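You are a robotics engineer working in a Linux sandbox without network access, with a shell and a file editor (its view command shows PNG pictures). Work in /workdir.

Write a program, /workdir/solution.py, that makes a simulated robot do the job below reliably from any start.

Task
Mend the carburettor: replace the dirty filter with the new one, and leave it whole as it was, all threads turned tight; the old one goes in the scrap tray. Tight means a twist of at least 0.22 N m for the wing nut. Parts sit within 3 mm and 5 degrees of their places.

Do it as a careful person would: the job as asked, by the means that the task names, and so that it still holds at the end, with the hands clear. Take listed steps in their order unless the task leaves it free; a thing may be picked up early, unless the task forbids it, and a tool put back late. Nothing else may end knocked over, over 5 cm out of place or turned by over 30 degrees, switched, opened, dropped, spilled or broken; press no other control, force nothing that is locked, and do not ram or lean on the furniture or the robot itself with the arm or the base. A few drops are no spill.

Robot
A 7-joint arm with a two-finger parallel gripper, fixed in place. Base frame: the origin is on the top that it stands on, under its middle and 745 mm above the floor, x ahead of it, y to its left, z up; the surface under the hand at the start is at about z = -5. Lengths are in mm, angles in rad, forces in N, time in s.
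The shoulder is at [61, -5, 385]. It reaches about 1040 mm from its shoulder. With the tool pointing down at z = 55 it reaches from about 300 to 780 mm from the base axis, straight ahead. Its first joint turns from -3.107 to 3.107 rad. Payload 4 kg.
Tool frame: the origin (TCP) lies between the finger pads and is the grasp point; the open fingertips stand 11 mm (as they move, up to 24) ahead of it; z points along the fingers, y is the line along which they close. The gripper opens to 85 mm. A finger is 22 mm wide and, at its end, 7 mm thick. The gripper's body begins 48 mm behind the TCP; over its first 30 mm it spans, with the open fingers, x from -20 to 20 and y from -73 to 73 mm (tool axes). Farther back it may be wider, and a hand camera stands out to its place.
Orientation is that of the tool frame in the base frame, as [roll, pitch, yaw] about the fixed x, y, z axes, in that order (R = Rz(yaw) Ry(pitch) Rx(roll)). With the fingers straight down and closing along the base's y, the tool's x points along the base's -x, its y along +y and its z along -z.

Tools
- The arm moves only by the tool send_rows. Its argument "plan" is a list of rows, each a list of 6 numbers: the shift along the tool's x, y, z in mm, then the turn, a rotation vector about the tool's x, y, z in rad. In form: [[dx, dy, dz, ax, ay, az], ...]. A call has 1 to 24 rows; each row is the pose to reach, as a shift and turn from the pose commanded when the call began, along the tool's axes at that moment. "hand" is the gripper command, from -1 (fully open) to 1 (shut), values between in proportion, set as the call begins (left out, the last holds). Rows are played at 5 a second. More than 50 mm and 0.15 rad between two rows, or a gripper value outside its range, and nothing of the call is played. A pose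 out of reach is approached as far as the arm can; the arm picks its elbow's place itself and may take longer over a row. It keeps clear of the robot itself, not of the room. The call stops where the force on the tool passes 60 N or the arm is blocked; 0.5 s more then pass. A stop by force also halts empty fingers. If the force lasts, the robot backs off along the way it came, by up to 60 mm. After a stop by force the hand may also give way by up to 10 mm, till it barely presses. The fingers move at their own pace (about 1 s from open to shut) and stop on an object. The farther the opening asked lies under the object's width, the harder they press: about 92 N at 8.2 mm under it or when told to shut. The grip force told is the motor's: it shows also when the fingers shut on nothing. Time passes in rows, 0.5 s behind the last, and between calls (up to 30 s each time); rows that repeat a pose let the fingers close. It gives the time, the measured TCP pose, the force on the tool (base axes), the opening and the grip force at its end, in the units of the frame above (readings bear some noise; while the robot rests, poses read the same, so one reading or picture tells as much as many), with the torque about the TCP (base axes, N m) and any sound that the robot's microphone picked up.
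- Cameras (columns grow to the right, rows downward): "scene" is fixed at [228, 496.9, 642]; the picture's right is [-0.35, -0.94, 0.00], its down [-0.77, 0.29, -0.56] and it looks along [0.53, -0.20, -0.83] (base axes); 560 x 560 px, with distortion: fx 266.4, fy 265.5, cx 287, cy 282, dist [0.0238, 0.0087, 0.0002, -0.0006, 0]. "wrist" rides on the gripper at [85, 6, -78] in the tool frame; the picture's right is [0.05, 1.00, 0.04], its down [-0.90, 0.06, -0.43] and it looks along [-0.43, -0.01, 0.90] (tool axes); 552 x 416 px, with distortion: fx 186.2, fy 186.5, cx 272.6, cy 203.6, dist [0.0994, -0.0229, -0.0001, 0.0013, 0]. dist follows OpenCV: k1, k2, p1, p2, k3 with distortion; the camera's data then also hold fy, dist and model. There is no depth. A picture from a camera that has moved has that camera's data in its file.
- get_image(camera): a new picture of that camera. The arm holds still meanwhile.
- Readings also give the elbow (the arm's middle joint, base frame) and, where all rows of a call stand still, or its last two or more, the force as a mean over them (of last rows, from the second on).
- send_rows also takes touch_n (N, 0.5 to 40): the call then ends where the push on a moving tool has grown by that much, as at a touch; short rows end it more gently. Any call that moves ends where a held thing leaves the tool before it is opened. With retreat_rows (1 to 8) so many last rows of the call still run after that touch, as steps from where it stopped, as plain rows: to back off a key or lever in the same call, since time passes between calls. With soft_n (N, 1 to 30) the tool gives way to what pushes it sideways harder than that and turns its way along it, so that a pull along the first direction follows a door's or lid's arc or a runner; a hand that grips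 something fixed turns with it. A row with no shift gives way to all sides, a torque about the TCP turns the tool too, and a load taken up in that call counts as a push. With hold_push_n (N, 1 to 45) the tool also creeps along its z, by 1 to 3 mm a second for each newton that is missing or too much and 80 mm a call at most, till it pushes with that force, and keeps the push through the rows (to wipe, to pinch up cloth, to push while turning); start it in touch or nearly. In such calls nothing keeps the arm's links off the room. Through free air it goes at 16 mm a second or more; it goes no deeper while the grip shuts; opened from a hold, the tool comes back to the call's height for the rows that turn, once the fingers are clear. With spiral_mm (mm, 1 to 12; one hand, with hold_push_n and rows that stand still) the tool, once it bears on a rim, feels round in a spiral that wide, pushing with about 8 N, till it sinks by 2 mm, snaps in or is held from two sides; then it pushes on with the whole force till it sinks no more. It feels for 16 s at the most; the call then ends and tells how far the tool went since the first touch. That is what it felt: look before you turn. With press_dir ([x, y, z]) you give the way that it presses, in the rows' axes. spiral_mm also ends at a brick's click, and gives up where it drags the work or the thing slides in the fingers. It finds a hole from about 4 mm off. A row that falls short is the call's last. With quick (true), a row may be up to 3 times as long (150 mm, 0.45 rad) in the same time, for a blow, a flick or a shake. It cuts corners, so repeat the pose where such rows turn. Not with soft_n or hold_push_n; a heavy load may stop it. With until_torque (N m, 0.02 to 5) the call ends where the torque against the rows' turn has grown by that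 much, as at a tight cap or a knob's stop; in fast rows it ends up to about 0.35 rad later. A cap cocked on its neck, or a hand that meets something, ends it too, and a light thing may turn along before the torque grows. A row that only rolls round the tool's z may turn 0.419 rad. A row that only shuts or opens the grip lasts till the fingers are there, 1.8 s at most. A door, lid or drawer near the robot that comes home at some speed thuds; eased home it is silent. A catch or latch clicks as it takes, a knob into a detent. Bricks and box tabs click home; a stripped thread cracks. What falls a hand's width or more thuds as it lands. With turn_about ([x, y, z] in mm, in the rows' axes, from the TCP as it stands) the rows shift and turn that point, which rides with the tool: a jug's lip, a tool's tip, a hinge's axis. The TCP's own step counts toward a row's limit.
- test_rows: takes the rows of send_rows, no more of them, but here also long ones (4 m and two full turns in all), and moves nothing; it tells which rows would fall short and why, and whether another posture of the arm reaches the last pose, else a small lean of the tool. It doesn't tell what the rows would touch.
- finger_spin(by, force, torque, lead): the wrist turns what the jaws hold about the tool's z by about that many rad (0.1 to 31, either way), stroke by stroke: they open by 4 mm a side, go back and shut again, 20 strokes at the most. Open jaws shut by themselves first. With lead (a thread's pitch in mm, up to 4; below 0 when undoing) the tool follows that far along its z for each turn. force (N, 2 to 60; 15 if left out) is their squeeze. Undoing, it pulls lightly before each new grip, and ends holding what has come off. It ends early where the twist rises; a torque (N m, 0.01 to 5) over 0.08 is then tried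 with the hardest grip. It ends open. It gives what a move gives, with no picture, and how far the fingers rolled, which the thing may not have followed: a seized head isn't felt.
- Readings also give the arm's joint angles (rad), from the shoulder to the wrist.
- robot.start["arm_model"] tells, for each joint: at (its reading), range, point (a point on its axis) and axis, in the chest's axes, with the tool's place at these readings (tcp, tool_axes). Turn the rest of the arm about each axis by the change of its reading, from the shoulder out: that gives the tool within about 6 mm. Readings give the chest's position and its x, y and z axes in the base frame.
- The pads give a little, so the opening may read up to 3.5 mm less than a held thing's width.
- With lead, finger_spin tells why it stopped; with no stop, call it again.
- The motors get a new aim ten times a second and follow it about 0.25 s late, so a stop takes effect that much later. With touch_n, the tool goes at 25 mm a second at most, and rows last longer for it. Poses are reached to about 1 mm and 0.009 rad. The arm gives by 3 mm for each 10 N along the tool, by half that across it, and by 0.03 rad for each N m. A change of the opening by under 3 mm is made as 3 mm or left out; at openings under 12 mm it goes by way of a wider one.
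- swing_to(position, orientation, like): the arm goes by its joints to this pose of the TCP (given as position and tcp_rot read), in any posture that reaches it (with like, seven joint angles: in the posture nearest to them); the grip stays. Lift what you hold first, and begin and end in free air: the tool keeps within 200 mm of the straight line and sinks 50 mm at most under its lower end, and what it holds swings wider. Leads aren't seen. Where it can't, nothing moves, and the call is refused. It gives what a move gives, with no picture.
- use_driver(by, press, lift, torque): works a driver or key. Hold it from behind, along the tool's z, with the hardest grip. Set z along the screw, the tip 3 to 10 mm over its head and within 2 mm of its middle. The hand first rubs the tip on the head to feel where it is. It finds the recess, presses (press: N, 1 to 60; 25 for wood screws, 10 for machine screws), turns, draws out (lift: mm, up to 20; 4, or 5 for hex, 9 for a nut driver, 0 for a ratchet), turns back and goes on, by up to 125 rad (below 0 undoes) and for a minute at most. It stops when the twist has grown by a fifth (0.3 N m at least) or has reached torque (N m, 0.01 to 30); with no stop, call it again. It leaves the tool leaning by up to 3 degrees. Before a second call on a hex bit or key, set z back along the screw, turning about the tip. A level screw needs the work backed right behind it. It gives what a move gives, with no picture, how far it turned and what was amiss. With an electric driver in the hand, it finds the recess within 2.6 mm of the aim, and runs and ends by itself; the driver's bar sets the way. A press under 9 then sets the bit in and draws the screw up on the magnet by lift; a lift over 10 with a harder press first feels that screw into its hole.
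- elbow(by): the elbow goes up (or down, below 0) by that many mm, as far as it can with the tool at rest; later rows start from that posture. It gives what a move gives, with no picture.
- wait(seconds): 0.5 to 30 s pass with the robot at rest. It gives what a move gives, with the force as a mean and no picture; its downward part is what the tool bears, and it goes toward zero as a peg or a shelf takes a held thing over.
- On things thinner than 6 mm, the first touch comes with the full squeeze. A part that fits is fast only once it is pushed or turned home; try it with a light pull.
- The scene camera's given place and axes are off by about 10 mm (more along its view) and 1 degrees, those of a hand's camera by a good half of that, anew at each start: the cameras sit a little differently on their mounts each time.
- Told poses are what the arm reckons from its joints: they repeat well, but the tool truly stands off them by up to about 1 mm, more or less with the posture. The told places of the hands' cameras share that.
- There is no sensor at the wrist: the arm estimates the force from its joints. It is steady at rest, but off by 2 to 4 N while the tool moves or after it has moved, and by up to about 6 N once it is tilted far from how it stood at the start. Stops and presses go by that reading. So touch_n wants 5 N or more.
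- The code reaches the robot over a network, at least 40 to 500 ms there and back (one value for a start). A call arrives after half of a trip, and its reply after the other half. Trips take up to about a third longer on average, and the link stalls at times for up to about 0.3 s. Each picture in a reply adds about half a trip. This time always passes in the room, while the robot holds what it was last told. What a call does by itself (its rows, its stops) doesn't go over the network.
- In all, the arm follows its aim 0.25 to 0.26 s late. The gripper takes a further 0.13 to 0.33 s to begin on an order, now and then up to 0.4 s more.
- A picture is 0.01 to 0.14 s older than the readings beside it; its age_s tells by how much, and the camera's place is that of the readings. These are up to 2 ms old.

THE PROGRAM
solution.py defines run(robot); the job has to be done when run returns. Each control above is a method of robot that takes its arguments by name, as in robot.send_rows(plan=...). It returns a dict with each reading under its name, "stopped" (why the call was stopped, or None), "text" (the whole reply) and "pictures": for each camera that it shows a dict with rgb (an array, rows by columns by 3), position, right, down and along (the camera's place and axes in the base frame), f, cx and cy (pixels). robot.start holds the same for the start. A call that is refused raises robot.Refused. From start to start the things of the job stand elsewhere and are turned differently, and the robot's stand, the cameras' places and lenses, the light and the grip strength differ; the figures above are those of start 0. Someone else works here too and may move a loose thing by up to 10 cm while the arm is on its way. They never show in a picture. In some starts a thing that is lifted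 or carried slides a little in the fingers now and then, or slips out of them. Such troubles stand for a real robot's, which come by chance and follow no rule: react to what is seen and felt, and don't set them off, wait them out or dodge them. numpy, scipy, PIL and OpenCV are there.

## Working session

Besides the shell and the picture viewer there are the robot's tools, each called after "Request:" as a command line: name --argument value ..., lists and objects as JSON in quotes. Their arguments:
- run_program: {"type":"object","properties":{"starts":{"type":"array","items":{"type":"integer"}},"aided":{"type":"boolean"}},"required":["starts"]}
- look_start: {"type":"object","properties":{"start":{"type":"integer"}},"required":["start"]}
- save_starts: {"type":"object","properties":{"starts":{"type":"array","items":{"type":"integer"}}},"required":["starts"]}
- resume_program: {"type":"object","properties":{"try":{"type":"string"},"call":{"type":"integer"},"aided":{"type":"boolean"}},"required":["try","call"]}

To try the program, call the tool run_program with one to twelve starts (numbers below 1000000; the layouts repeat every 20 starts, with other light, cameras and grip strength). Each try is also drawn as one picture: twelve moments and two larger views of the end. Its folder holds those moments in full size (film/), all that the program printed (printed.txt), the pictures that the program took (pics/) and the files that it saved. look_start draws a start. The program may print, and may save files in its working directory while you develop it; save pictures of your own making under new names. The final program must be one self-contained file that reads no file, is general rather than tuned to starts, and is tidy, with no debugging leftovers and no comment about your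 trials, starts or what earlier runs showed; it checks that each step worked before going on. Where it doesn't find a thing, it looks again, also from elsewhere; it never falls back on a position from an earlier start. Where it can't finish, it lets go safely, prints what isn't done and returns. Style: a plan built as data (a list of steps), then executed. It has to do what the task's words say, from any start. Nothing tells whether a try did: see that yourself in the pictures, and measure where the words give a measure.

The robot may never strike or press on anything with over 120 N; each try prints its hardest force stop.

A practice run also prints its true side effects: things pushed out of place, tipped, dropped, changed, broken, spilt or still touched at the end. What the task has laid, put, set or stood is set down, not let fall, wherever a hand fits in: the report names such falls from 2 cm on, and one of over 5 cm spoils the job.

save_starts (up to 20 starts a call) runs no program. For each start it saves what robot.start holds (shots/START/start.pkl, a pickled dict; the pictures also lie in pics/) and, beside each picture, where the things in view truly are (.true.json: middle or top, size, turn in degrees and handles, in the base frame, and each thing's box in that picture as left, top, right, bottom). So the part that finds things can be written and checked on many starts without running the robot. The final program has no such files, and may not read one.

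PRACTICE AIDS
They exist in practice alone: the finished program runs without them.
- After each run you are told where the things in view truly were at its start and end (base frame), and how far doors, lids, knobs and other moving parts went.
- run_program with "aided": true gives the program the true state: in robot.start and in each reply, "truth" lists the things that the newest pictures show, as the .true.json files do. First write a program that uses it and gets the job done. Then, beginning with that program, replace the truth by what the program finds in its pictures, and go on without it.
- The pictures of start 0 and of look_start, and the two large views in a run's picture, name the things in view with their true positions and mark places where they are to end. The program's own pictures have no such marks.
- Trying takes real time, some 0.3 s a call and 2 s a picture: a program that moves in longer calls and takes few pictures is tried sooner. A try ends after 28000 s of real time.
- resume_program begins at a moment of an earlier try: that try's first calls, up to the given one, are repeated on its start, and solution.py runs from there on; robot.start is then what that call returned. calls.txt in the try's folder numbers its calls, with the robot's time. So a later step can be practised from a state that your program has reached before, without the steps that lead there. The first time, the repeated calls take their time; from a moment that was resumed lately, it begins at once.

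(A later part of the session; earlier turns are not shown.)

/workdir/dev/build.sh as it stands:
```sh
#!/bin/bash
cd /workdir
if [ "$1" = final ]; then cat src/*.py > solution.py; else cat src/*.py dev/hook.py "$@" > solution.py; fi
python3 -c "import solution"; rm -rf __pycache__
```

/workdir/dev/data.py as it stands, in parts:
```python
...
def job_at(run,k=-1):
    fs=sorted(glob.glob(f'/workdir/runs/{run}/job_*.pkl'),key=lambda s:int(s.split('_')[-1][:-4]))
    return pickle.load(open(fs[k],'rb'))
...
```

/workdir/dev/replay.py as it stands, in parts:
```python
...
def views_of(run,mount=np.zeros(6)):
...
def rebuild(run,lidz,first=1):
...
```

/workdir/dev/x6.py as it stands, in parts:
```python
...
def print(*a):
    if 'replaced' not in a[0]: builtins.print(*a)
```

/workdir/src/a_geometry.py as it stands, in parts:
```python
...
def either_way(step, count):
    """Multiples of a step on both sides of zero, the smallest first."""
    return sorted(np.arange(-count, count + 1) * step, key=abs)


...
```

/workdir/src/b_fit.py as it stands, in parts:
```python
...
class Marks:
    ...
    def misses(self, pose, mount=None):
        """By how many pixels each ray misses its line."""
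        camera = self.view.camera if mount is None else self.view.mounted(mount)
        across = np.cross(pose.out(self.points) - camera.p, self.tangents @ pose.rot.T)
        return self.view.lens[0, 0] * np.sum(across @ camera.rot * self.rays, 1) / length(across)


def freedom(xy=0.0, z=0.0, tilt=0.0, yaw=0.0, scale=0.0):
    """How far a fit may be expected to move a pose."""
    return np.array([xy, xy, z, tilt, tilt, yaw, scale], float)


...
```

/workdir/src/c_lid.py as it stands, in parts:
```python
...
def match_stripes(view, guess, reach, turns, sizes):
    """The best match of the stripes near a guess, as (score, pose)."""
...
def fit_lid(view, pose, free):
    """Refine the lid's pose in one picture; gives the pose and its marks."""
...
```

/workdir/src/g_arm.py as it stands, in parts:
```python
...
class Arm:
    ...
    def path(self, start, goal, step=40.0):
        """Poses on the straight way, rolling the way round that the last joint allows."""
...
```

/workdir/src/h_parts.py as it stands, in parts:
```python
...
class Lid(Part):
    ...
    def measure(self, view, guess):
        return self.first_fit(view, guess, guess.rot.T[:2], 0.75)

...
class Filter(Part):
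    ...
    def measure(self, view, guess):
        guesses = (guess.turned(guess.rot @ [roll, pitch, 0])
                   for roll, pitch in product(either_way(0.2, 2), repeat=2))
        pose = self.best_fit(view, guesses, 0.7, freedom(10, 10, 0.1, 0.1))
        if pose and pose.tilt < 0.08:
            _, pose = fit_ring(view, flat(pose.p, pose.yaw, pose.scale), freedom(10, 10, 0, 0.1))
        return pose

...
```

```bash
cd /workdir; cat /tmp/mc[01].txt | wc -l; grep -hv ' ok ' /tmp/mc[01].txt; grep -hc 'ok new' /tmp/mc[01].txt; pgrep -fa mc.py | head; diff -r /tmp/src_041 src
```

```text
216
126 210 202 206 FAIL reserve: the bench has no room for the lid and the wing nuts 
1
2
4025 timeout 1500 python3 dev/mc.py range(0,600,2)
4026 timeout 1500 python3 dev/mc.py range(1,600,2)
diff -r /tmp/src_041/f_bench.py src/f_bench.py
46,48c46,49
<         warmth, pinkness = self.compare(rgb)
<         return ((warmth > 0.62) & (warmth < 2.0) & (np.abs(pinkness) < 0.2)
<                 & (rgb[..., 0] > 0.45 * self.colour[0]))
---
>         """Where glare makes the wood brighter, it makes it paler too."""
>         (warmth, pinkness), brightness = self.compare(rgb), rgb[..., 0] / self.colour[0]
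>         palest = 0.62 / np.clip(brightness ** 3, 1.0, 1.8)
>         return (warmth > palest) & (warmth < 2.0) & (np.abs(pinkness) < 0.2) & (brightness > 0.45)
diff -r /tmp/src_041/g_arm.py src/g_arm.py
159a160,165
>     def twisted(self):
>         """Whether the first joint faces backward or the wrist is flipped, so that turns run out."""
>         heading = azimuth(self.tool.p)
>         offsets = np.array([self.joints[0] - heading, self.joints[6] - self.tool.yaw + heading])
>         return np.abs(wrap(offsets)).max() > PI / 2
> 
161,170c167,178
<         """Leave a posture in which the first joint faces backward, close to its end."""
<         heading = float(azimuth(self.tool.p))
<         if abs(wrap(self.joints[0] - heading)) > PI / 2:
<             self.move(self.aim.raised_to(max(self.aim.p[2], FREE_HEIGHT)))
<             with suppress(self.robot.Refused):
<                 self.note(self.robot.swing_to(
<                     position=self.aim.p.tolist(),
<                     orientation=Rotation.from_matrix(self.aim.rot).as_euler("xyz").tolist(),
<                     like=[heading, 0.5, 0.0, 1.5, 0.0, 1.0, 0.0]))
<                 self.aim = self.tool
---
>         """Go up and take the plain posture, with the elbow on top."""
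>         goal = drawn_in(self.aim.raised_to(max(self.aim.p[2], FREE_HEIGHT)))
>         heading = float(azimuth(goal.p))
>         self.glide(goal)
>         if self.tool.p[2] < FREE_HEIGHT - 30:
>             raise Trouble("the arm doesn't get up into free air")
>         with suppress(self.robot.Refused):
>             self.note(self.robot.swing_to(
>                 position=goal.p.tolist(),
>                 orientation=Rotation.from_matrix(goal.rot).as_euler("xyz").tolist(),
>                 like=[heading, 0.5, 0.0, 1.5, 0.0, 1.0, float(wrap(goal.yaw - heading))]))
>             self.aim = self.tool
diff -r /tmp/src_041/h_parts.py src/h_parts.py
303c303
<         self.mishaps = []
---
>         self.mishaps, self.reserved = [], []
360a361
>         others = [thing for thing in self.things + self.reserved if thing.name != part.name]
367c368
<             margins = np.min([thing.outside(feet) for thing in self.things if thing is not part]
---
>             margins = np.min([thing.outside(feet) for thing in others]
377a379,389
> 
>     def reserve_places(self, parts):
>         """Keep a free place for each of these parts in turn; tells whether all have one."""
>         self.reserved = []
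>         for part in parts:
>             grips, kept = part.usable_grips(isinstance(part, Nut)), copy(part)
>             _, kept.pose = self.handling(part, grips, self.free_places(part, part.stance()))
>             if kept.pose is None:
>                 return False
>             self.reserved.append(kept)
>         return True
diff -r /tmp/src_041/i_job.py src/i_job.py
51c51
<         if not self.load:
---
>         if not self.load and self.arm.twisted():
250c250,253
<         """Free the hand without letting anything fall, and raise it."""
---
>         """Free the hand without letting anything fall, and raise it.
> 
>         Where troubles repeat, the arm's posture may be at fault, so it is taken anew.
>         """
262c265,267
<         arm.glide(arm.aim.raised_to(max(arm.aim.p[2], 200.0)), 5.0, touch_n=20.0)
---
>         blocked = arm.glide(arm.aim.raised_to(max(arm.aim.p[2], 200.0)), 5.0, touch_n=20.0)
>         if self.troubles % 3 == 2 and not blocked:
>             arm.unwind()
385c390,391
<             arm.unwind()
---
>             if arm.twisted():
>                 arm.unwind()
496,497c502,519
<     def on_bench(self, part):
<         return part.pose.p[2] < self.scene.bench.z + part.stance().p[2] + 3
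---
>     def make_room(self):
>         """Keep places for the lid and the nuts; the new filter gives way if there are no others."""
>         scene, parts = self.scene, [self.lid, *self.nuts]
>         cleared = Scene(scene.bench, scene.plate, [t for t in scene.things if t is not self.new])
>         for plan, order in product((scene, cleared), (parts, parts[::-1])):
>             if plan.reserve_places(order):
>                 scene.reserved = plan.reserved
>                 if plan is cleared:
>                     self.locate(self.new)
>                     self.lay_aside(self.new)
>                 return
>         raise Trouble("the bench has no room for the lid and the wing nuts")
> 
>     def is_aside(self, part):
>         """Whether a part lies on the bench, and not in a place that is kept for another."""
>         return (part.pose.p[2] < self.scene.bench.z + part.stance().p[2] + 3
>                 and all(place.outside(part.pose.out(part.foot())).min() > 0
>                         for place in self.scene.reserved if place.name != part.name))
500,501c522,523
<         """Bring a loose part that was just located to the bench, if it rests on something else."""
<         if not self.on_bench(part):
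---
>         """Bring a loose part that was just located to a free place, unless it is in one."""
>         if not self.is_aside(part):
504,505c526,527
<         if not self.on_bench(part):
<             raise Trouble(f"the {part.name} doesn't lie on the bench")
---
>         if not self.is_aside(part):
>             raise Trouble(f"the {part.name} doesn't lie in a free place on the bench")
516a539
>         self.scene.reserved = []
595a619
>     ("make room for the parts", Job.make_room),
```

```bash
cd /workdir; kill 4025 4026; dev/build.sh final; awk 'length>100' solution.py; wc -l solution.py; cp solution.py /tmp/final_047.py; rm -rf /tmp/src_047; cp -r src /tmp/src_047
```

```text
1929 solution.py
```

Request:
run_program --starts '[135,140,141,142,143,144,145,146,147,148,149,150]'

```text
start 135: the program ran to its end; ended at 1093 s after 500 calls; force stops 0; side effects: none; picture: runs/047_start135/film.png
truly, at the start (base frame, mm): new filter middle [582.0, -474.0, 21.0], turned -87.0 degrees; air cleaner lid middle [588.0, -265.0, 123.0], turned 94.0 degrees; wing nut middle [592.0, -324.0, 128.0], turned 94.0 degrees; wing nut middle [584.0, -207.0, 130.0], turned 122.0 degrees; dirty filter middle [588.0, -265.0, 94.0], turned 94.0 degrees; scrap tray top [575.0, -15.0, 3.0], turned 86.0 degrees; scrap tray middle [575.0, -15.0, 14.0], turned 86.0 degrees; carburettor leaflet middle [303.0, -179.0, 131.0], turned 85.0 degrees
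truly, at the end (base frame, mm): new filter middle [589.0, -265.0, 94.0], turned 94.0 degrees; air cleaner lid middle [588.0, -266.0, 123.0], turned 94.0 degrees; wing nut middle [592.0, -324.0, 128.0], turned -160.0 degrees; wing nut middle [584.0, -207.0, 128.0], turned -151.0 degrees; dirty filter middle [577.0, -14.0, 25.0], turned -94.0 degrees; scrap tray top [575.0, -15.0, 3.0], turned 86.0 degrees; carburettor leaflet middle [303.0, -179.0, 131.0], turned 85.0 degrees; scrap tray middle [575.0, -15.0, 14.0], turned 86.0 degrees
truly, parts that move: blue kit box inner wall turns from 90 (shut) to 0 (open) degrees: 0 at the start, 0 to 0 on the way, 0 at the end; blue kit box left front ear turns from 90 (shut) to 0 (open) degrees: -0 at the start, -0 to -0 on the way, -0 at the end; blue kit box wall top turns from 90 (shut) to 0 (open) degrees: 0 at the start, 0 to 0 on the way, 0 at the end; blue kit box front wall turns from 90 (shut) to 0 (open) degrees: -0 at the start, -0 to -0 on the way, -0 at the end; blue kit box right front ear turns from 90 (shut) to 0 (open) degrees: 0 at the start, 0 to 0 on the way, 0 at the end; blue kit box left side turns from 90 (shut) to 0 (open) degrees: 0 at the start, 0 to 0 on the way, 0 at the end
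The filter is replaced and both wing nuts are tight.

start 140: the program ran to its end; ended at 1328 s after 572 calls; force stops 0; side effects: none; picture: runs/047_start140/film.png
truly, at the start (base frame, mm): new filter middle [766.0, 82.0, 16.0], turned -100.0 degrees; air cleaner lid middle [580.0, 251.0, 116.0], turned 130.0 degrees; wing nut middle [617.0, 207.0, 122.0], turned 25.0 degrees; wing nut middle [542.0, 295.0, 122.0], turned 130.0 degrees; dirty filter middle [580.0, 251.0, 88.0], turned 130.0 degrees; scrap tray top [431.0, 445.0, -1.0], turned 113.0 degrees; scrap tray middle [431.0, 445.0, 10.0], turned 113.0 degrees; carburettor leaflet middle [285.0, 111.0, 127.0], turned 128.0 degrees
truly, at the end (base frame, mm): new filter middle [580.0, 251.0, 88.0], turned 130.0 degrees; air cleaner lid middle [580.0, 251.0, 116.0], turned 130.0 degrees; wing nut middle [617.0, 207.0, 122.0], turned -95.0 degrees; wing nut middle [542.0, 295.0, 122.0], turned 87.0 degrees; dirty filter middle [432.0, 455.0, 20.0], turned -67.0 degrees; scrap tray top [430.0, 445.0, -1.0], turned 113.0 degrees; carburettor leaflet middle [285.0, 111.0, 127.0], turned 128.0 degrees; scrap tray middle [430.0, 445.0, 10.0], turned 113.0 degrees
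truly, parts that move: blue kit box inner wall turns from 90 (shut) to 0 (open) degrees: -0 at the start, -0 to -0 on the way, -0 at the end; blue kit box left front ear turns from 90 (shut) to 0 (open) degrees: -0 at the start, -0 to -0 on the way, -0 at the end; blue kit box wall top turns from 90 (shut) to 0 (open) degrees: -0 at the start, -0 to -0 on the way, -0 at the end; blue kit box front wall turns from 90 (shut) to 0 (open) degrees: -0 at the start, -0 to -0 on the way, -0 at the end
screw the right wing nut tight: the fingers miss the right wing nut
The filter is replaced and both wing nuts are tight.

start 141: the program ran to its end; ended at 1051 s after 461 calls; force stops 0; side effects: none; picture: runs/047_start141/film.png
truly, at the start (base frame, mm): new filter middle [526.0, -394.0, 15.0], turned -121.0 degrees; air cleaner lid middle [585.0, -231.0, 114.0], turned 92.0 degrees; wing nut middle [587.0, -288.0, 120.0], turned 92.0 degrees; wing nut middle [582.0, -174.0, 121.0], turned -126.0 degrees; dirty filter middle [585.0, -231.0, 86.0], turned 92.0 degrees; scrap tray top [576.0, 35.0, -2.0], turned 96.0 degrees; carburettor leaflet middle [273.0, -138.0, 127.0], turned 90.0 degrees; kit box leaflet middle [339.0, -621.0, 127.0], turned -88.0 degrees
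truly, at the end (base frame, mm): new filter middle [585.0, -230.0, 86.0], turned 92.0 degrees; air cleaner lid middle [584.0, -230.0, 114.0], turned 92.0 degrees; wing nut middle [587.0, -288.0, 120.0], turned -171.0 degrees; wing nut middle [582.0, -174.0, 120.0], turned -164.0 degrees; dirty filter middle [583.0, 36.0, 20.0], turned -84.0 degrees; scrap tray top [576.0, 35.0, -2.0], turned 96.0 degrees; carburettor leaflet middle [273.0, -138.0, 127.0], turned 90.0 degrees; scrap tray middle [576.0, 35.0, 10.0], turned 96.0 degrees
truly, parts that move: blue kit box left side turns from 90 (shut) to 0 (open) degrees: 0 at the start, 0 to 0 on the way, 0 at the end; blue kit box left back ear turns from 90 (shut) to 0 (open) degrees: 0 at the start, 0 to 0 on the way, 0 at the end; blue kit box left front ear turns from 90 (shut) to 0 (open) degrees: -0 at the start, -0 to -0 on the way, -0 at the end
The filter is replaced and both wing nuts are tight.

start 142: the program ran to its end; ended at 1195 s after 540 calls; force stops 0; side effects: none; picture: runs/047_start142/film.png
truly, at the start (base frame, mm): new filter middle [767.0, 74.0, 13.0], turned 18.0 degrees; air cleaner lid middle [616.0, 224.0, 114.0], turned 132.0 degrees; wing nut middle [655.0, 180.0, 119.0], turned 132.0 degrees; wing nut middle [577.0, 267.0, 121.0], turned -129.0 degrees; dirty filter middle [616.0, 224.0, 85.0], turned 132.0 degrees; scrap tray top [469.0, 438.0, -5.0], turned 141.0 degrees; carburettor leaflet middle [298.0, 178.0, 124.0], turned 133.0 degrees; scrap tray middle [469.0, 438.0, 7.0], turned 141.0 degrees
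truly, at the end (base frame, mm): new filter middle [616.0, 224.0, 85.0], turned -48.0 degrees; air cleaner lid middle [617.0, 225.0, 114.0], turned 132.0 degrees; wing nut middle [655.0, 180.0, 119.0], turned -134.0 degrees; wing nut middle [577.0, 267.0, 119.0], turned -131.0 degrees; dirty filter middle [468.0, 440.0, 17.0], turned -39.0 degrees; scrap tray top [469.0, 438.0, -5.0], turned 141.0 degrees; carburettor leaflet middle [298.0, 178.0, 124.0], turned 133.0 degrees; scrap tray middle [469.0, 438.0, 7.0], turned 141.0 degrees
truly, parts that move: blue kit box left front ear turns from 90 (shut) to 0 (open) degrees: -0 at the start, -0 to -0 on the way, -0 at the end; blue kit box left side turns from 90 (shut) to 0 (open) degrees: 0 at the start, 0 to 0 on the way, 0 at the end
take off the lid: stopped in row 2: the held thing left the tool; the commanded pose is now the measured one
The filter is replaced and both wing nuts are tight.

start 143: the program ran to its end; ended at 1277 s after 509 calls; force stops 0; side effects: none; picture: runs/047_start143/film.png
truly, at the start (base frame, mm): new filter middle [585.0, -377.0, 13.0], turned -68.0 degrees; air cleaner lid middle [590.0, -204.0, 110.0], turned 96.0 degrees; wing nut middle [595.0, -260.0, 116.0], turned -111.0 degrees; wing nut middle [584.0, -148.0, 116.0], turned 96.0 degrees; dirty filter middle [590.0, -204.0, 82.0], turned 96.0 degrees; scrap tray top [560.0, 54.0, -4.0], turned 105.0 degrees; kit box leaflet middle [369.0, -609.0, 125.0], turned -84.0 degrees
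truly, at the end (base frame, mm): new filter middle [590.0, -203.0, 82.0], turned 96.0 degrees; air cleaner lid middle [590.0, -203.0, 110.0], turned 96.0 degrees; wing nut middle [595.0, -260.0, 116.0], turned -131.0 degrees; wing nut middle [584.0, -148.0, 116.0], turned -141.0 degrees; dirty filter middle [563.0, 52.0, 17.0], turned -75.0 degrees; scrap tray top [560.0, 54.0, -4.0], turned 105.0 degrees; carburettor leaflet middle [264.0, -92.0, 125.0], turned 92.0 degrees; scrap tray middle [560.0, 54.0, 6.0], turned 105.0 degrees
truly, parts that move: blue kit box left front ear turns from 90 (shut) to 0 (open) degrees: -0 at the start, -0 to -0 on the way, -0 at the end; blue kit box left side turns from 90 (shut) to 0 (open) degrees: 0 at the start, 0 to 0 on the way, 0 at the end
The filter is replaced and both wing nuts are tight.

start 144: the program ran to its end; ended at 1362 s after 575 calls; force stops 0; side effects: none; picture: runs/047_start144/film.png
truly, at the start (base frame, mm): new filter middle [663.0, -485.0, 12.0], turned 125.0 degrees; air cleaner lid middle [627.0, -281.0, 111.0], turned 86.0 degrees; wing nut middle [623.0, -339.0, 117.0], turned -171.0 degrees; wing nut middle [632.0, -224.0, 118.0], turned 52.0 degrees; dirty filter middle [627.0, -281.0, 83.0], turned 86.0 degrees; scrap tray top [642.0, -17.0, -6.0], turned 87.0 degrees; carburettor leaflet middle [375.0, -142.0, 123.0], turned 97.0 degrees; scrap tray middle [642.0, -17.0, 6.0], turned 87.0 degrees
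truly, at the end (base frame, mm): new filter middle [628.0, -282.0, 83.0], turned -94.0 degrees; air cleaner lid middle [628.0, -282.0, 111.0], turned 86.0 degrees; wing nut middle [623.0, -339.0, 117.0], turned 29.0 degrees; wing nut middle [632.0, -224.0, 117.0], turned 53.0 degrees; dirty filter middle [646.0, -18.0, 16.0], turned -93.0 degrees; scrap tray top [644.0, -18.0, -6.0], turned 87.0 degrees; carburettor leaflet middle [375.0, -142.0, 123.0], turned 97.0 degrees; scrap tray middle [644.0, -18.0, 6.0], turned 87.0 degrees
truly, parts that move: blue kit box left front ear turns from 90 (shut) to 0 (open) degrees: -0 at the start, -0 to -0 on the way, -0 at the end; blue kit box inner wall turns from 90 (shut) to 0 (open) degrees: -0 at the start, -0 to -0 on the way, -0 at the end; blue kit box wall top turns from 90 (shut) to 0 (open) degrees: -0 at the start, -0 to -0 on the way, -0 at the end; blue kit box front wall turns from 90 (shut) to 0 (open) degrees: -0 at the start, -0 to -0 on the way, -0 at the end; blue kit box left side turns from 90 (shut) to 0 (open) degrees: 0 at the start, 0 to 0 on the way, 0 at the end; blue kit box left back ear turns from 90 (shut) to 0 (open) degrees: 0 at the start, 0 to 0 on the way, 0 at the end
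take off the left wing nut: the fingers miss the left wing nut
put the lid back: the lid is no longer where it was
The filter is replaced and both wing nuts are tight.

start 145: the program ran to its end; ended at 1123 s after 495 calls; force stops 0; side effects: none; picture: runs/047_start145/film.png
truly, at the start (base frame, mm): new filter middle [616.0, -438.0, 17.0], turned -16.0 degrees; air cleaner lid middle [570.0, -283.0, 120.0], turned 89.0 degrees; wing nut middle [568.0, -342.0, 127.0], turned 179.0 degrees; wing nut middle [571.0, -223.0, 126.0], turned 89.0 degrees; dirty filter middle [570.0, -283.0, 90.0], turned 89.0 degrees; scrap tray top [583.0, -17.0, -2.0], turned 80.0 degrees; scrap tray middle [583.0, -17.0, 10.0], turned 80.0 degrees
truly, at the end (base frame, mm): new filter middle [570.0, -283.0, 90.0], turned 88.0 degrees; air cleaner lid middle [571.0, -283.0, 120.0], turned 89.0 degrees; wing nut middle [568.0, -342.0, 126.0], turned 167.0 degrees; wing nut middle [571.0, -223.0, 126.0], turned 157.0 degrees; dirty filter middle [585.0, -16.0, 21.0], turned -100.0 degrees; scrap tray top [583.0, -17.0, -2.0], turned 80.0 degrees; carburettor leaflet middle [347.0, -190.0, 127.0], turned 80.0 degrees; scrap tray middle [583.0, -17.0, 10.0], turned 80.0 degrees
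truly, parts that move: blue kit box left front ear turns from 90 (shut) to 0 (open) degrees: -0 at the start, -0 to -0 on the way, -0 at the end; blue kit box left side turns from 90 (shut) to 0 (open) degrees: 0 at the start, 0 to 0 on the way, 0 at the end
The filter is replaced and both wing nuts are tight.

start 146: the program ran to its end; ended at 1151 s after 536 calls; force stops 0; side effects: none; picture: runs/047_start146/film.png
truly, at the start (base frame, mm): new filter middle [159.0, -776.0, 20.0], turned -53.0 degrees; air cleaner lid middle [272.0, -634.0, 124.0], turned 44.0 degrees; wing nut middle [228.0, -676.0, 130.0], turned 44.0 degrees; wing nut middle [315.0, -593.0, 131.0], turned 79.0 degrees; dirty filter middle [272.0, -634.0, 94.0], turned 44.0 degrees; scrap tray top [464.0, -497.0, 2.0], turned 56.0 degrees; hub bearing middle [-81.0, -381.0, 10.0], turned -80.0 degrees; dust cap middle [-77.0, -285.0, 9.0], turned -86.0 degrees; blue kit box inner wall middle [-194.0, -470.0, -1.0], turned to -0.0 degrees (shut 90.0, open 0.0); blue kit box wall top middle [-221.0, -464.0, -1.0], turned to -0.0 degrees (shut 90.0, open 0.0); blue kit box right front ear middle [-222.0, -350.0, -1.0], turned to -0.0 degrees (shut 90.0, open 0.0); blue kit box front wall middle [-248.0, -457.0, -1.0], turned to -0.0 degrees (shut 90.0, open 0.0); grease pot middle [-186.0, -247.0, 11.0], turned 31.0 degrees; kit box leaflet middle [-184.0, -707.0, 131.0], turned -136.0 degrees; carburettor leaflet middle [210.0, -395.0, 131.0], turned 35.0 degrees; blue kit box left front ear middle [-273.0, -566.0, -1.0], turned to -0.0 degrees (shut 90.0, open 0.0)
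truly, at the end (base frame, mm): air cleaner lid middle [272.0, -634.0, 124.0], turned 44.0 degrees; wing nut middle [228.0, -676.0, 130.0], turned -153.0 degrees; wing nut middle [315.0, -593.0, 130.0], turned 35.0 degrees; dirty filter middle [460.0, -492.0, 24.0], turned 56.0 degrees; scrap tray top [464.0, -497.0, 2.0], turned 56.0 degrees; carburettor leaflet middle [210.0, -395.0, 131.0], turned 35.0 degrees; scrap tray middle [464.0, -497.0, 13.0], turned 56.0 degrees
truly, parts that move: blue kit box inner wall turns from 90 (shut) to 0 (open) degrees: -0 at the start, -0 to -0 on the way, -0 at the end; blue kit box wall top turns from 90 (shut) to 0 (open) degrees: -0 at the start, -0 to -0 on the way, -0 at the end; blue kit box right front ear turns from 90 (shut) to 0 (open) degrees: -0 at the start, -0 to -0 on the way, -0 at the end; blue kit box front wall turns from 90 (shut) to 0 (open) degrees: -0 at the start, -0 to -0 on the way, -0 at the end; blue kit box left front ear turns from 90 (shut) to 0 (open) degrees: -0 at the start, -0 to -0 on the way, -0 at the end
take off the lid: the lid is no longer where it was
take off the lid: the lid is no longer where it was
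take off the lid: the lid is nowhere to be seen
The filter is replaced and both wing nuts are tight.

start 147: the program ran to its end; ended at 1167 s after 542 calls; force stops 0; side effects: none; picture: runs/047_start147/film.png
truly, at the start (base frame, mm): new filter middle [569.0, -423.0, 13.0], turned -44.0 degrees; air cleaner lid middle [568.0, -175.0, 112.0], turned 95.0 degrees; wing nut middle [573.0, -232.0, 117.0], turned 95.0 degrees; wing nut middle [562.0, -118.0, 117.0], turned 95.0 degrees; dirty filter middle [568.0, -175.0, 83.0], turned 95.0 degrees; scrap tray top [560.0, 59.0, -5.0], turned 91.0 degrees; kit box leaflet middle [343.0, -578.0, 124.0], turned -85.0 degrees; carburettor leaflet middle [276.0, -73.0, 124.0], turned 108.0 degrees
truly, at the end (base frame, mm): new filter middle [567.0, -175.0, 83.0], turned 95.0 degrees; air cleaner lid middle [567.0, -175.0, 112.0], turned 95.0 degrees; wing nut middle [573.0, -232.0, 117.0], turned -172.0 degrees; wing nut middle [562.0, -118.0, 117.0], turned 13.0 degrees; dirty filter middle [556.0, 60.0, 17.0], turned 91.0 degrees; scrap tray top [560.0, 59.0, -5.0], turned 91.0 degrees; carburettor leaflet middle [276.0, -73.0, 124.0], turned 108.0 degrees; scrap tray middle [560.0, 59.0, 7.0], turned 91.0 degrees
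truly, parts that move: blue kit box left side turns from 90 (shut) to 0 (open) degrees: 0 at the start, 0 to 0 on the way, 0 at the end; blue kit box left front ear turns from 90 (shut) to 0 (open) degrees: -0 at the start, -0 to -0 on the way, -0 at the end; blue kit box left back ear turns from 90 (shut) to 0 (open) degrees: 0 at the start, 0 to 0 on the way, 0 at the end; blue kit box left lid wing turns from 90 (shut) to 0 (open) degrees: 0 at the start, 0 to 0 on the way, 0 at the end
The filter is replaced and both wing nuts are tight.

start 148: the program ran to its end; ended at 947 s after 435 calls; force stops 0; side effects: none; picture: runs/047_start148/film.png
truly, at the start (base frame, mm): new filter middle [702.0, -229.0, 21.0], turned -155.0 degrees; air cleaner lid middle [621.0, -86.0, 122.0], turned 95.0 degrees; wing nut middle [626.0, -144.0, 129.0], turned 60.0 degrees; wing nut middle [616.0, -27.0, 128.0], turned 6.0 degrees; dirty filter middle [621.0, -86.0, 93.0], turned 95.0 degrees; scrap tray top [611.0, 149.0, 4.0], turned 99.0 degrees; carburettor leaflet middle [310.0, -43.0, 132.0], turned 97.0 degrees
truly, at the end (base frame, mm): new filter middle [621.0, -85.0, 93.0], turned 95.0 degrees; air cleaner lid middle [621.0, -85.0, 122.0], turned 95.0 degrees; wing nut middle [626.0, -144.0, 128.0], turned -180.0 degrees; wing nut middle [616.0, -27.0, 128.0], turned 42.0 degrees; dirty filter middle [621.0, 142.0, 25.0], turned -81.0 degrees; scrap tray top [611.0, 149.0, 4.0], turned 99.0 degrees; carburettor leaflet middle [310.0, -43.0, 132.0], turned 97.0 degrees; scrap tray middle [611.0, 149.0, 15.0], turned 99.0 degrees
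truly, parts that move: blue kit box left front ear turns from 90 (shut) to 0 (open) degrees: -0 at the start, -0 to -0 on the way, -0 at the end; blue kit box left side turns from 90 (shut) to 0 (open) degrees: 0 at the start, 0 to 0 on the way, 0 at the end; blue kit box inner wall turns from 90 (shut) to 0 (open) degrees: 0 at the start, 0 to 0 on the way, 0 at the end; blue kit box wall top turns from 90 (shut) to 0 (open) degrees: -0 at the start, -0 to -0 on the way, -0 at the end; blue kit box front wall turns from 90 (shut) to 0 (open) degrees: -0 at the start, -0 to -0 on the way, -0 at the end; blue kit box left back ear turns from 90 (shut) to 0 (open) degrees: 0 at the start, 0 to 0 on the way, 0 at the end
The filter is replaced and both wing nuts are tight.

start 149: the program ran to its end; ended at 1054 s after 491 calls; force stops 0; side effects: none; picture: runs/047_start149/film.png
truly, at the start (base frame, mm): new filter middle [588.0, -425.0, 15.0], turned 102.0 degrees; air cleaner lid middle [571.0, -178.0, 116.0], turned 93.0 degrees; wing nut middle [573.0, -236.0, 123.0], turned 174.0 degrees; wing nut middle [568.0, -120.0, 121.0], turned -148.0 degrees; dirty filter middle [571.0, -178.0, 87.0], turned 93.0 degrees; scrap tray top [559.0, 60.0, -3.0], turned 101.0 degrees; scrap tray middle [559.0, 60.0, 9.0], turned 101.0 degrees; carburettor leaflet middle [290.0, -108.0, 125.0], turned 95.0 degrees
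truly, at the end (base frame, mm): new filter middle [570.0, -178.0, 87.0], turned -87.0 degrees; air cleaner lid middle [570.0, -178.0, 116.0], turned 93.0 degrees; wing nut middle [573.0, -236.0, 121.0], turned -158.0 degrees; wing nut middle [568.0, -120.0, 121.0], turned -161.0 degrees; dirty filter middle [561.0, 61.0, 19.0], turned -79.0 degrees; scrap tray top [559.0, 60.0, -3.0], turned 101.0 degrees; carburettor leaflet middle [290.0, -108.0, 125.0], turned 95.0 degrees; scrap tray middle [559.0, 60.0, 9.0], turned 101.0 degrees
truly, parts that move: blue kit box left front ear turns from 90 (shut) to 0 (open) degrees: -0 at the start, -0 to -0 on the way, -0 at the end; blue kit box left side turns from 90 (shut) to 0 (open) degrees: 0 at the start, 0 to 0 on the way, 0 at the end
The filter is replaced and both wing nuts are tight.

start 150: the program ran to its end; ended at 1101 s after 508 calls; force stops 0; side effects: none; picture: runs/047_start150/film.png
truly, at the start (base frame, mm): new filter middle [671.0, -323.0, 19.0], turned -76.0 degrees; air cleaner lid middle [646.0, -132.0, 121.0], turned 92.0 degrees; wing nut middle [648.0, -192.0, 127.0], turned -83.0 degrees; wing nut middle [644.0, -73.0, 126.0], turned 92.0 degrees; dirty filter middle [646.0, -132.0, 91.0], turned 92.0 degrees; scrap tray top [656.0, 137.0, 0.0], turned 91.0 degrees; carburettor leaflet middle [337.0, -70.0, 129.0], turned 88.0 degrees
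truly, at the end (base frame, mm): new filter middle [647.0, -132.0, 91.0], turned 92.0 degrees; air cleaner lid middle [647.0, -131.0, 121.0], turned 92.0 degrees; wing nut middle [648.0, -192.0, 126.0], turned 115.0 degrees; wing nut middle [644.0, -73.0, 126.0], turned 116.0 degrees; dirty filter middle [667.0, 138.0, 22.0], turned -89.0 degrees; scrap tray top [656.0, 137.0, 0.0], turned 91.0 degrees; carburettor leaflet middle [337.0, -70.0, 129.0], turned 88.0 degrees; scrap tray middle [656.0, 137.0, 11.0], turned 91.0 degrees
truly, parts that move: blue kit box left front ear turns from 90 (shut) to 0 (open) degrees: -0 at the start, -0 to -0 on the way, -0 at the end; blue kit box inner wall turns from 90 (shut) to 0 (open) degrees: 0 at the start, 0 to 0 on the way, 0 at the end; blue kit box wall top turns from 90 (shut) to 0 (open) degrees: -0 at the start, -0 to -0 on the way, -0 at the end; blue kit box front wall turns from 90 (shut) to 0 (open) degrees: -0 at the start, -0 to -0 on the way, -0 at the end; blue kit box left side turns from 90 (shut) to 0 (open) degrees: 0 at the start, 0 to 0 on the way, 0 at the end
The filter is replaced and both wing nuts are tight.
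```

View /workdir/runs/047_start146/film.png

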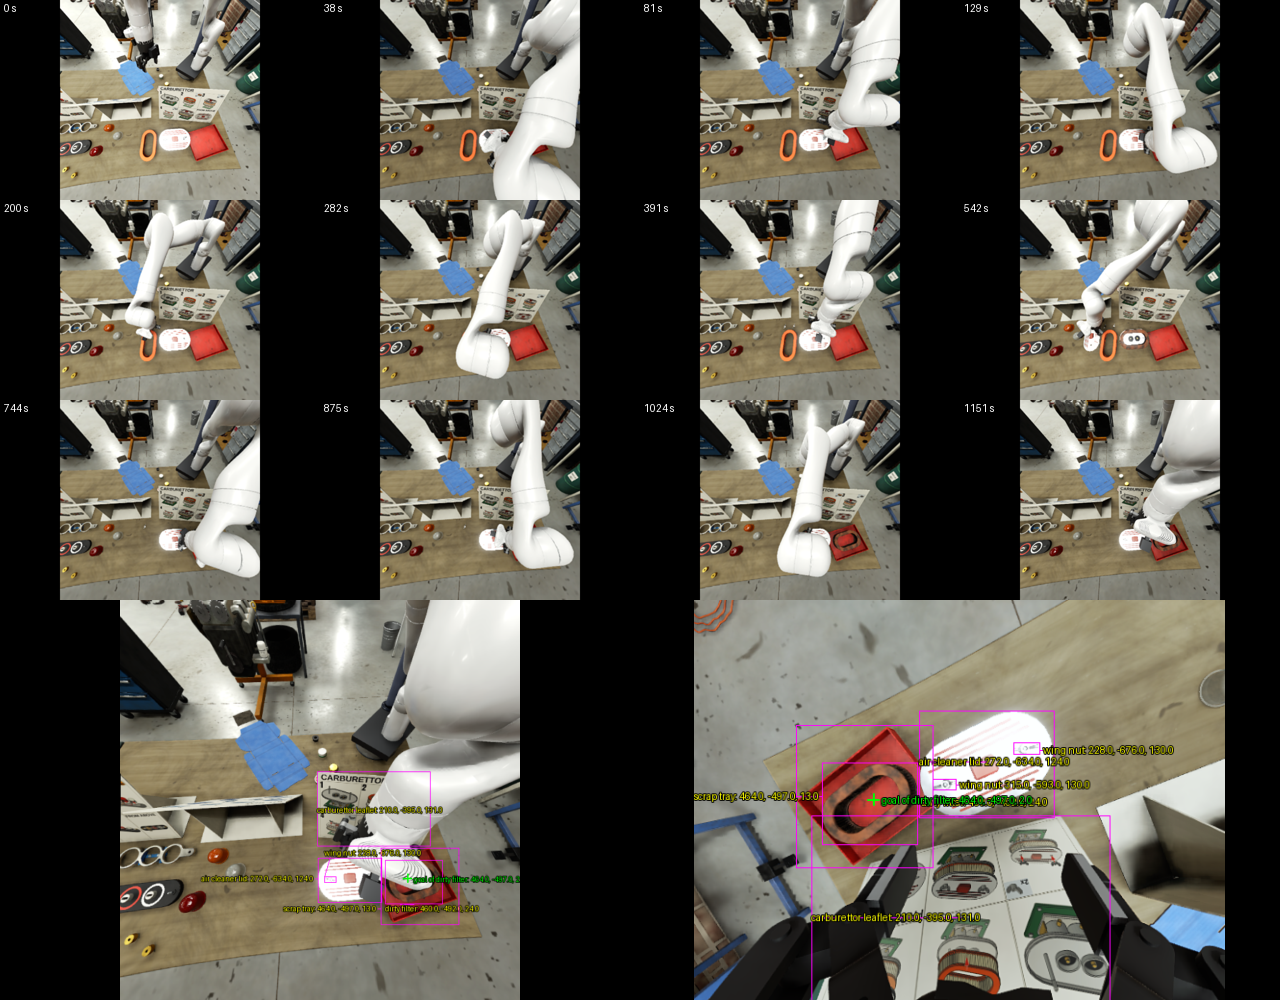

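```bash
cd /workdir; cat dev/sheet.py; ls runs/047_start146/pics | grep -c png; python3 dev/sheet.py 047_start146 20 44
```

```text
import sys,glob,cv2,numpy as np
ims=[]; A=sys.argv[1:]
for run,a,b in zip(A[::3],A[1::3],A[2::3]):
    fs=sorted(glob.glob(f"/workdir/runs/{run}/pics/*wrist.png"),key=lambda f:int(f.split("/")[-1].split("_")[0])); print(run,len(fs))
    for i in range(int(a),min(int(b),len(fs))):
        im=cv2.resize(cv2.imread(fs[i]),None,fx=.5,fy=.5,interpolation=cv2.INTER_AREA); cv2.putText(im,f'{run[-3:]} {i}',(3,15),0,.5,(0,255,0),2); ims.append(im)
while len(ims)%6: ims.append(ims[0]*0)
cv2.imwrite('/tmp/m.png',np.vstack([np.hstack(ims[k:k+6]) for k in range(0,len(ims),6)]))
85
047_start146 84
```

View /tmp/m.png

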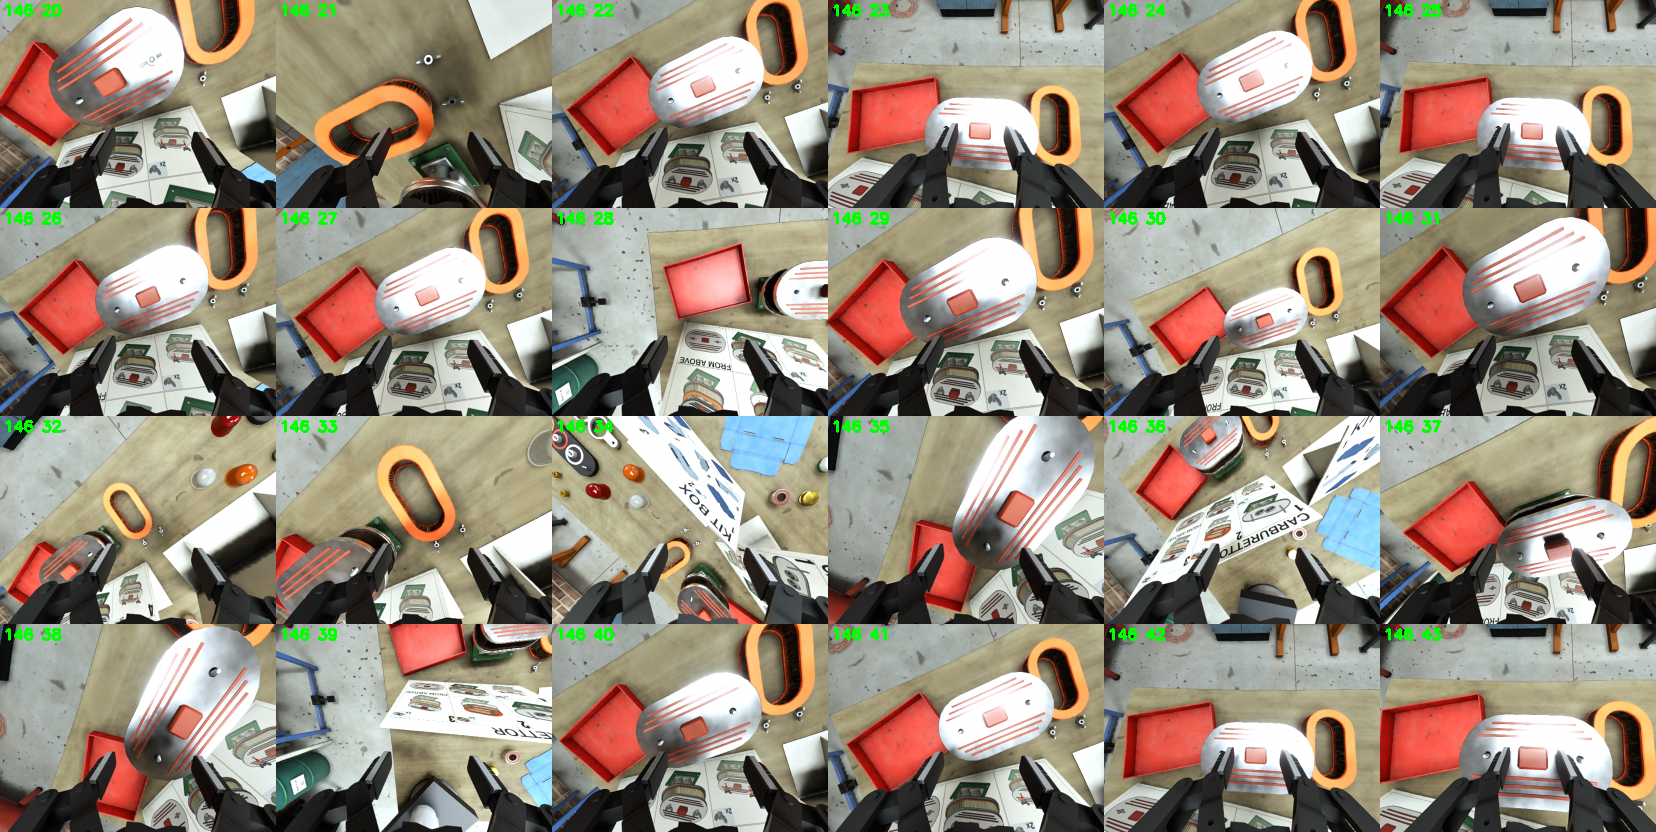

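```bash
cd /workdir; cat src/c_lid.py; sed -n 1,75p src/b_fit.py; python3 dev/sheet.py 047_start146 62 68
```

```text
# ---------------------------------------------------------------------------------- the lid
# Its origin is the middle of its flat top, with x toward one of its holes.

LID_SPINE, LID_RADIUS, LID_SKIRT = 38.5, 56.5, 8.5
LID_HEIGHT = 118.9
STUD_OFFSET = 57.9
KNOB_HALF, KNOB_HEIGHT = np.array([17.5, 12.0]), 15.5
STRIPES = ((25.1, 73.7), (33.7, 65.0), (42.4, 56.0))
STRIPE_WIDTH = 3.2


def redness(view):
    return view.rgb[..., 0] - view.rgb[..., 1]


def stripe_pattern(points):
    x, y = np.abs(points[..., 0]), np.abs(points[..., 1])
    return sum(np.exp(-((y - offset) / (0.7 * STRIPE_WIDTH)) ** 2) * (x < half)
               for offset, half in STRIPES).astype(np.float32)


def thin_red(view, points, step):
    """Thin red lines on a patch of a plane."""
    red = blur(view.sample(points, redness(view)), 0.7)
    size = int(7.5 / step) | 1
    disc = cv2.getStructuringElement(cv2.MORPH_ELLIPSE, (size, size))
    lines = np.minimum(cv2.morphologyEx(red, cv2.MORPH_TOPHAT, disc), 40)
    return (lines - blur(lines, 3.5 / step)) * view.shows(points)


def without_red(view, lid):
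    """The picture with the stripes and the knob of a lid in this pose painted out."""
    wiped, inner = copy(view), lid.out(oval(LID_SPINE, LID_RADIUS - 6, 60)[0])
    if view.shows(inner).sum() > 10:
        corners = view.pixels(inner).astype(np.int32)
        mask = cv2.fillConvexPoly(np.zeros(view.rgb.shape[:2], np.uint8),
                                  cv2.convexHull(corners[corners[:, 0] > -1000]), 1)
        red = redness(view)
        mask &= ndimage.binary_dilation(red > np.percentile(red[mask > 0], 35) + 14)
        wiped.rgb = np.float32(cv2.inpaint(np.uint8(view.rgb), mask, 2, cv2.INPAINT_TELEA))
    return wiped


def match_stripes(view, guess, reach, turns, sizes):
    """The best match of the stripes near a guess, as (score, pose)."""
    step, best = 1.25, (-1.0, guess)
    patterns = {size: stripe_pattern(grid(86 * size, 52 * size, step) / size) for size in sizes}
    patterns = {size: p - blur(p, 3.5 / step) for size, p in patterns.items()}
    for angle in turns:
        frame = guess.turned(guess.rot[:, 2] * angle)
        patch = grid(86 * max(sizes) + reach, 52 * max(sizes) + reach, step)
        lines = thin_red(view, frame.out(patch), step)
        for size, pattern in patterns.items():
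            score = cv2.matchTemplate(lines, pattern, cv2.TM_CCORR_NORMED)
            _, top, _, where = cv2.minMaxLoc(score)
            if top > best[0]:
                shift = (np.array(where) - (np.array(score.shape[::-1]) - 1) / 2) * step
                sight = frame.out([*shift, 0]) - view.camera.p
                best = (top, replace(frame, p=view.camera.p + sight / size))
    return best


def spot_lid(view, z, scale=1.0):
    """Search a whole picture for the lid near the level z; gives (score, pose)."""
    step = 1.5
    reach = 1.5 * (view.camera.p[2] - z)
    points = at_height(view.camera.p, z) + grid(reach, reach, step)
    lines = thin_red(view, points, step)
    dy, dx = np.gradient(lines)
    grain = [blur(cv2.resize(t, None, fx=0.25, fy=0.25, interpolation=cv2.INTER_AREA), 7)
             for t in (dy * dy - dx * dx, -2 * dx * dy)]
    found = []
    for cell in peaks(np.hypot(*grain), 9, 3):
        middle = points[tuple(np.minimum(np.array(cell) * 4 + 2, len(points) - 1))]
        guess = flat(middle, np.arctan2(grain[1][cell], grain[0][cell]) / 2, scale)
        found.append(match_stripes(view, guess, 40, np.arange(-3, 4) * 0.025,
                                   np.arange(0.88, 1.13, 0.03)))
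    return best_of(found)


def stripe_marks(view, pose):
    """Measure the stripes' middles and ends close to where the pose puts them."""
    red, offsets = redness(view), np.linspace(-4.4, 4.4, 23)
    middles = np.array([[x, side * y, 0] for y, half in STRIPES for side in (-1, 1)
                        for x in np.linspace(6 - half, half - 6, 12)])
    across = np.tile([0.0, 1, 0], (len(middles), 1))
    cuts = [profiles(view, pose, middles + [dx, 0, 0], across, offsets, red) for dx in (-3, 0, 3)]
    curves = np.mean([c for c, _ in cuts], axis=0)
    curves -= np.maximum(curves[:, :8].min(axis=1), curves[:, -8:].min(axis=1))[:, None]
    heights = curves.max(axis=1)
    weights = np.maximum(curves - 0.3 * heights[:, None], 0) + 1e-9
    shifts = weights @ offsets / weights.sum(axis=1)

    ends = np.array([[end * half, side * y, 0] for y, half in STRIPES
                     for side in (-1, 1) for end in (-1, 1)])
    along = np.sign(ends) * [1, 0, 0]
    curves, in_sight = profiles(view, pose, ends, along, offsets, red)
    falls = -ndimage.gaussian_filter1d(curves, 1.5, axis=1, order=1, mode="nearest")
    end_shifts, steepness = peak_places(falls, offsets)
    return Marks.seen(view, pose, np.r_[middles, ends], np.r_[across, along],
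                      np.r_[shifts, end_shifts], np.r_[cuts[0][1] & cuts[2][1], in_sight],
                      np.r_[heights > 8, steepness > 1.2])


def fit_lid(view, pose, free):
    """Refine the lid's pose in one picture; gives the pose and its marks."""
    for _ in range(3):
        marks = stripe_marks(view, pose)
        pose, _ = adjust(pose, [marks], free)
    return pose, marks


@dataclass
class Marks:
    """Short pieces of a part's lines (point and direction), and the rays they were seen along."""
    view: View
    points: np.ndarray
    tangents: np.ndarray
    rays: np.ndarray
    sought: int

    @classmethod
    def seen(cls, view, pose, points, normals, offsets, in_sight, clear):
        points, normals, offsets = (a[in_sight & clear] for a in (points, normals, offsets))
        rays = view.camera.into(pose.out(points + normals * offsets[:, None]))
        return cls(view, points, np.cross(UP, normals), rays / length(rays)[:, None],
                   in_sight.sum())

    def misses(self, pose, mount=None):
        """By how many pixels each ray misses its line."""
        camera = self.view.camera if mount is None else self.view.mounted(mount)
        across = np.cross(pose.out(self.points) - camera.p, self.tangents @ pose.rot.T)
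        return self.view.lens[0, 0] * np.sum(across @ camera.rot * self.rays, 1) / length(across)


def freedom(xy=0.0, z=0.0, tilt=0.0, yaw=0.0, scale=0.0):
    """How far a fit may be expected to move a pose."""
    return np.array([xy, xy, z, tilt, tilt, yaw, scale], float)


def adjust(pose, marks, free, mount_free=None, frame=None):
    """Fit a pose to the marks, and with mount_free also the camera's mount.

    The pose's freedom holds along and about the frame's axes, or else about its own origin.
    """
    spread = np.r_[free, np.zeros(6) if mount_free is None else mount_free]
    loose, frame = spread > 0, frame or Pose(pose.p)

    def unpack(values):
        change = np.zeros(13)
        change[loose] = values * spread[loose]
        moved = pose.turned(frame.rot @ change[3:6], frame.p).shifted(frame.rot @ change[:3])
        return (replace(moved, scale=pose.scale * np.exp(change[6])),
                None if mount_free is None else change[7:])

    def residuals(values):
        guess = unpack(values)
        misses = np.concatenate([m.misses(*guess) for m in marks])
        return np.r_[np.sign(misses) * np.sqrt(np.log1p((misses / 0.6) ** 2)), values]

    return unpack(least_squares(residuals, np.zeros(loose.sum()), max_nfev=30).x)


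def profiles(view, pose, points, normals, offsets, image=None):
    """The picture along short lines across a part's edges, and which of them are in sight."""
    lines = pose.out(points[:, None] + normals[:, None] * offsets[:, None])
    return view.sample(lines, image), view.shows(lines[:, [0, len(offsets) // 2, -1]]).all(axis=1)


def peak_places(curves, offsets):
    """The place and height of each curve's highest point, finer than the sampling."""
    rows = np.arange(len(curves))
    best = np.argmax(curves[:, 1:-1], axis=1) + 1
    left, top, right = (curves[rows, best + k] for k in (-1, 0, 1))
    nudge = np.clip((right - left) / np.maximum(2 * (2 * top - left - right), 1e-6), -1, 1)
    return offsets[best] + nudge * (offsets[1] - offsets[0]), top


def peaks(score, spacing, count):
    """Row and column of the highest local maxima."""
    tops = np.argwhere(score == ndimage.maximum_filter(score, spacing))
    return [tuple(t) for t in tops[np.argsort(-score[tuple(tops.T)])[:count]]]


def edge_field(image, floor):
    """The direction of an image's edges as two channels, fading out where they are weak."""
    dy, dx = np.gradient(np.atleast_3d(blur(image, 0.8)), axis=(0, 1))
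047_start146 84
```

View /tmp/m.png

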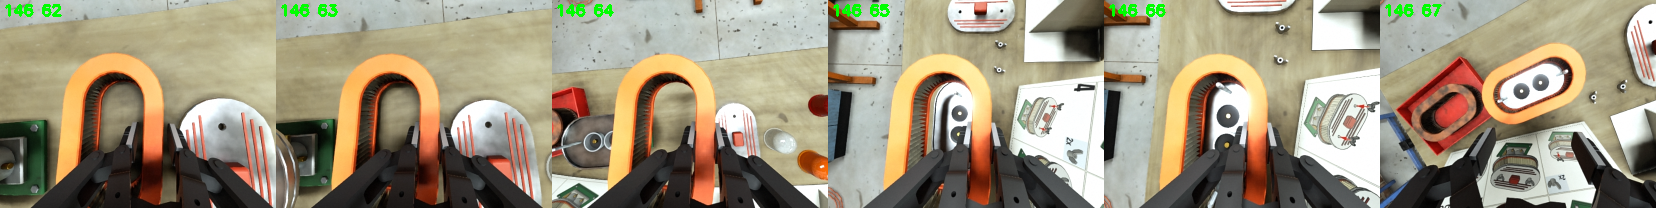

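```bash
cd /workdir; cat > /tmp/p9.py <<'E'
import sys; sys.path.insert(0,'/workdir/dev')
from replay import *
run='047_start146'
if not os.path.exists(f'runs/{run}/job_0.pkl'):
    st,get=views_of(run); print([get(i).camera.p[2].round() for i in range(5)])
    rebuild(run,124,first=int(sys.argv[1]))
j=job_at(run); st,get=views_of(run,j.arm.mount)
for i in [22,23,24,25,26,27,29,31,33,35,37,38,40,41,42,43]:
    v=get(i,j.arm.mount)
    if i in(23,25,42,43): v.opening=54
    sc,p=match_stripes(v,j.seat,15,either_way(0.02,3),(0.94,0.97,1.0,1.03,1.06))
    q,m=fit_lid(v,p,freedom(10,10,.1,.1)); ag=np.abs(m.misses(q))<1; ends=ag&(np.abs(m.tangents[:,1])>.5)
    print(i,'%.2f'%sc,p.p-j.seat.p,q.p-j.seat.p,'tilt %.3f'%q.tilt,ag.sum(),len(ag),m.sought,ends.sum(),j.lid.measure(v,j.seat) is not None)
E
ls shots/146 2>/dev/null
```

```text
(no output)
```

Request:
save_starts --starts '[146]'

```text
shots/146: start.pkl, pics/000_scene.true.json, pics/000_wrist.true.json
```

```bash
cd /workdir; python3 /tmp/p9.py 2
```

```text
[np.float64(401.0), np.float64(442.0), np.float64(349.0), np.float64(347.0), np.float64(318.0)]Traceback (most recent call last):
  File "/tmp/p9.py", line 6, in <module>
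    rebuild(run,124,first=int(sys.argv[1]))
    ~~~~~~~^^^^^^^^^^^^^^^^^^^^^^^^^^^^^^^^
  File "/workdir/dev/replay.py", line 22, in rebuild
    for e in PLAN[:4]: e[1](j)
                       ~~~~^^^
  File "/workdir/src/i_job.py", line 494, in find_nuts
    raise Trouble(f"the {name} isn't seen")
S.Trouble: the right wing nut isn't seen
```

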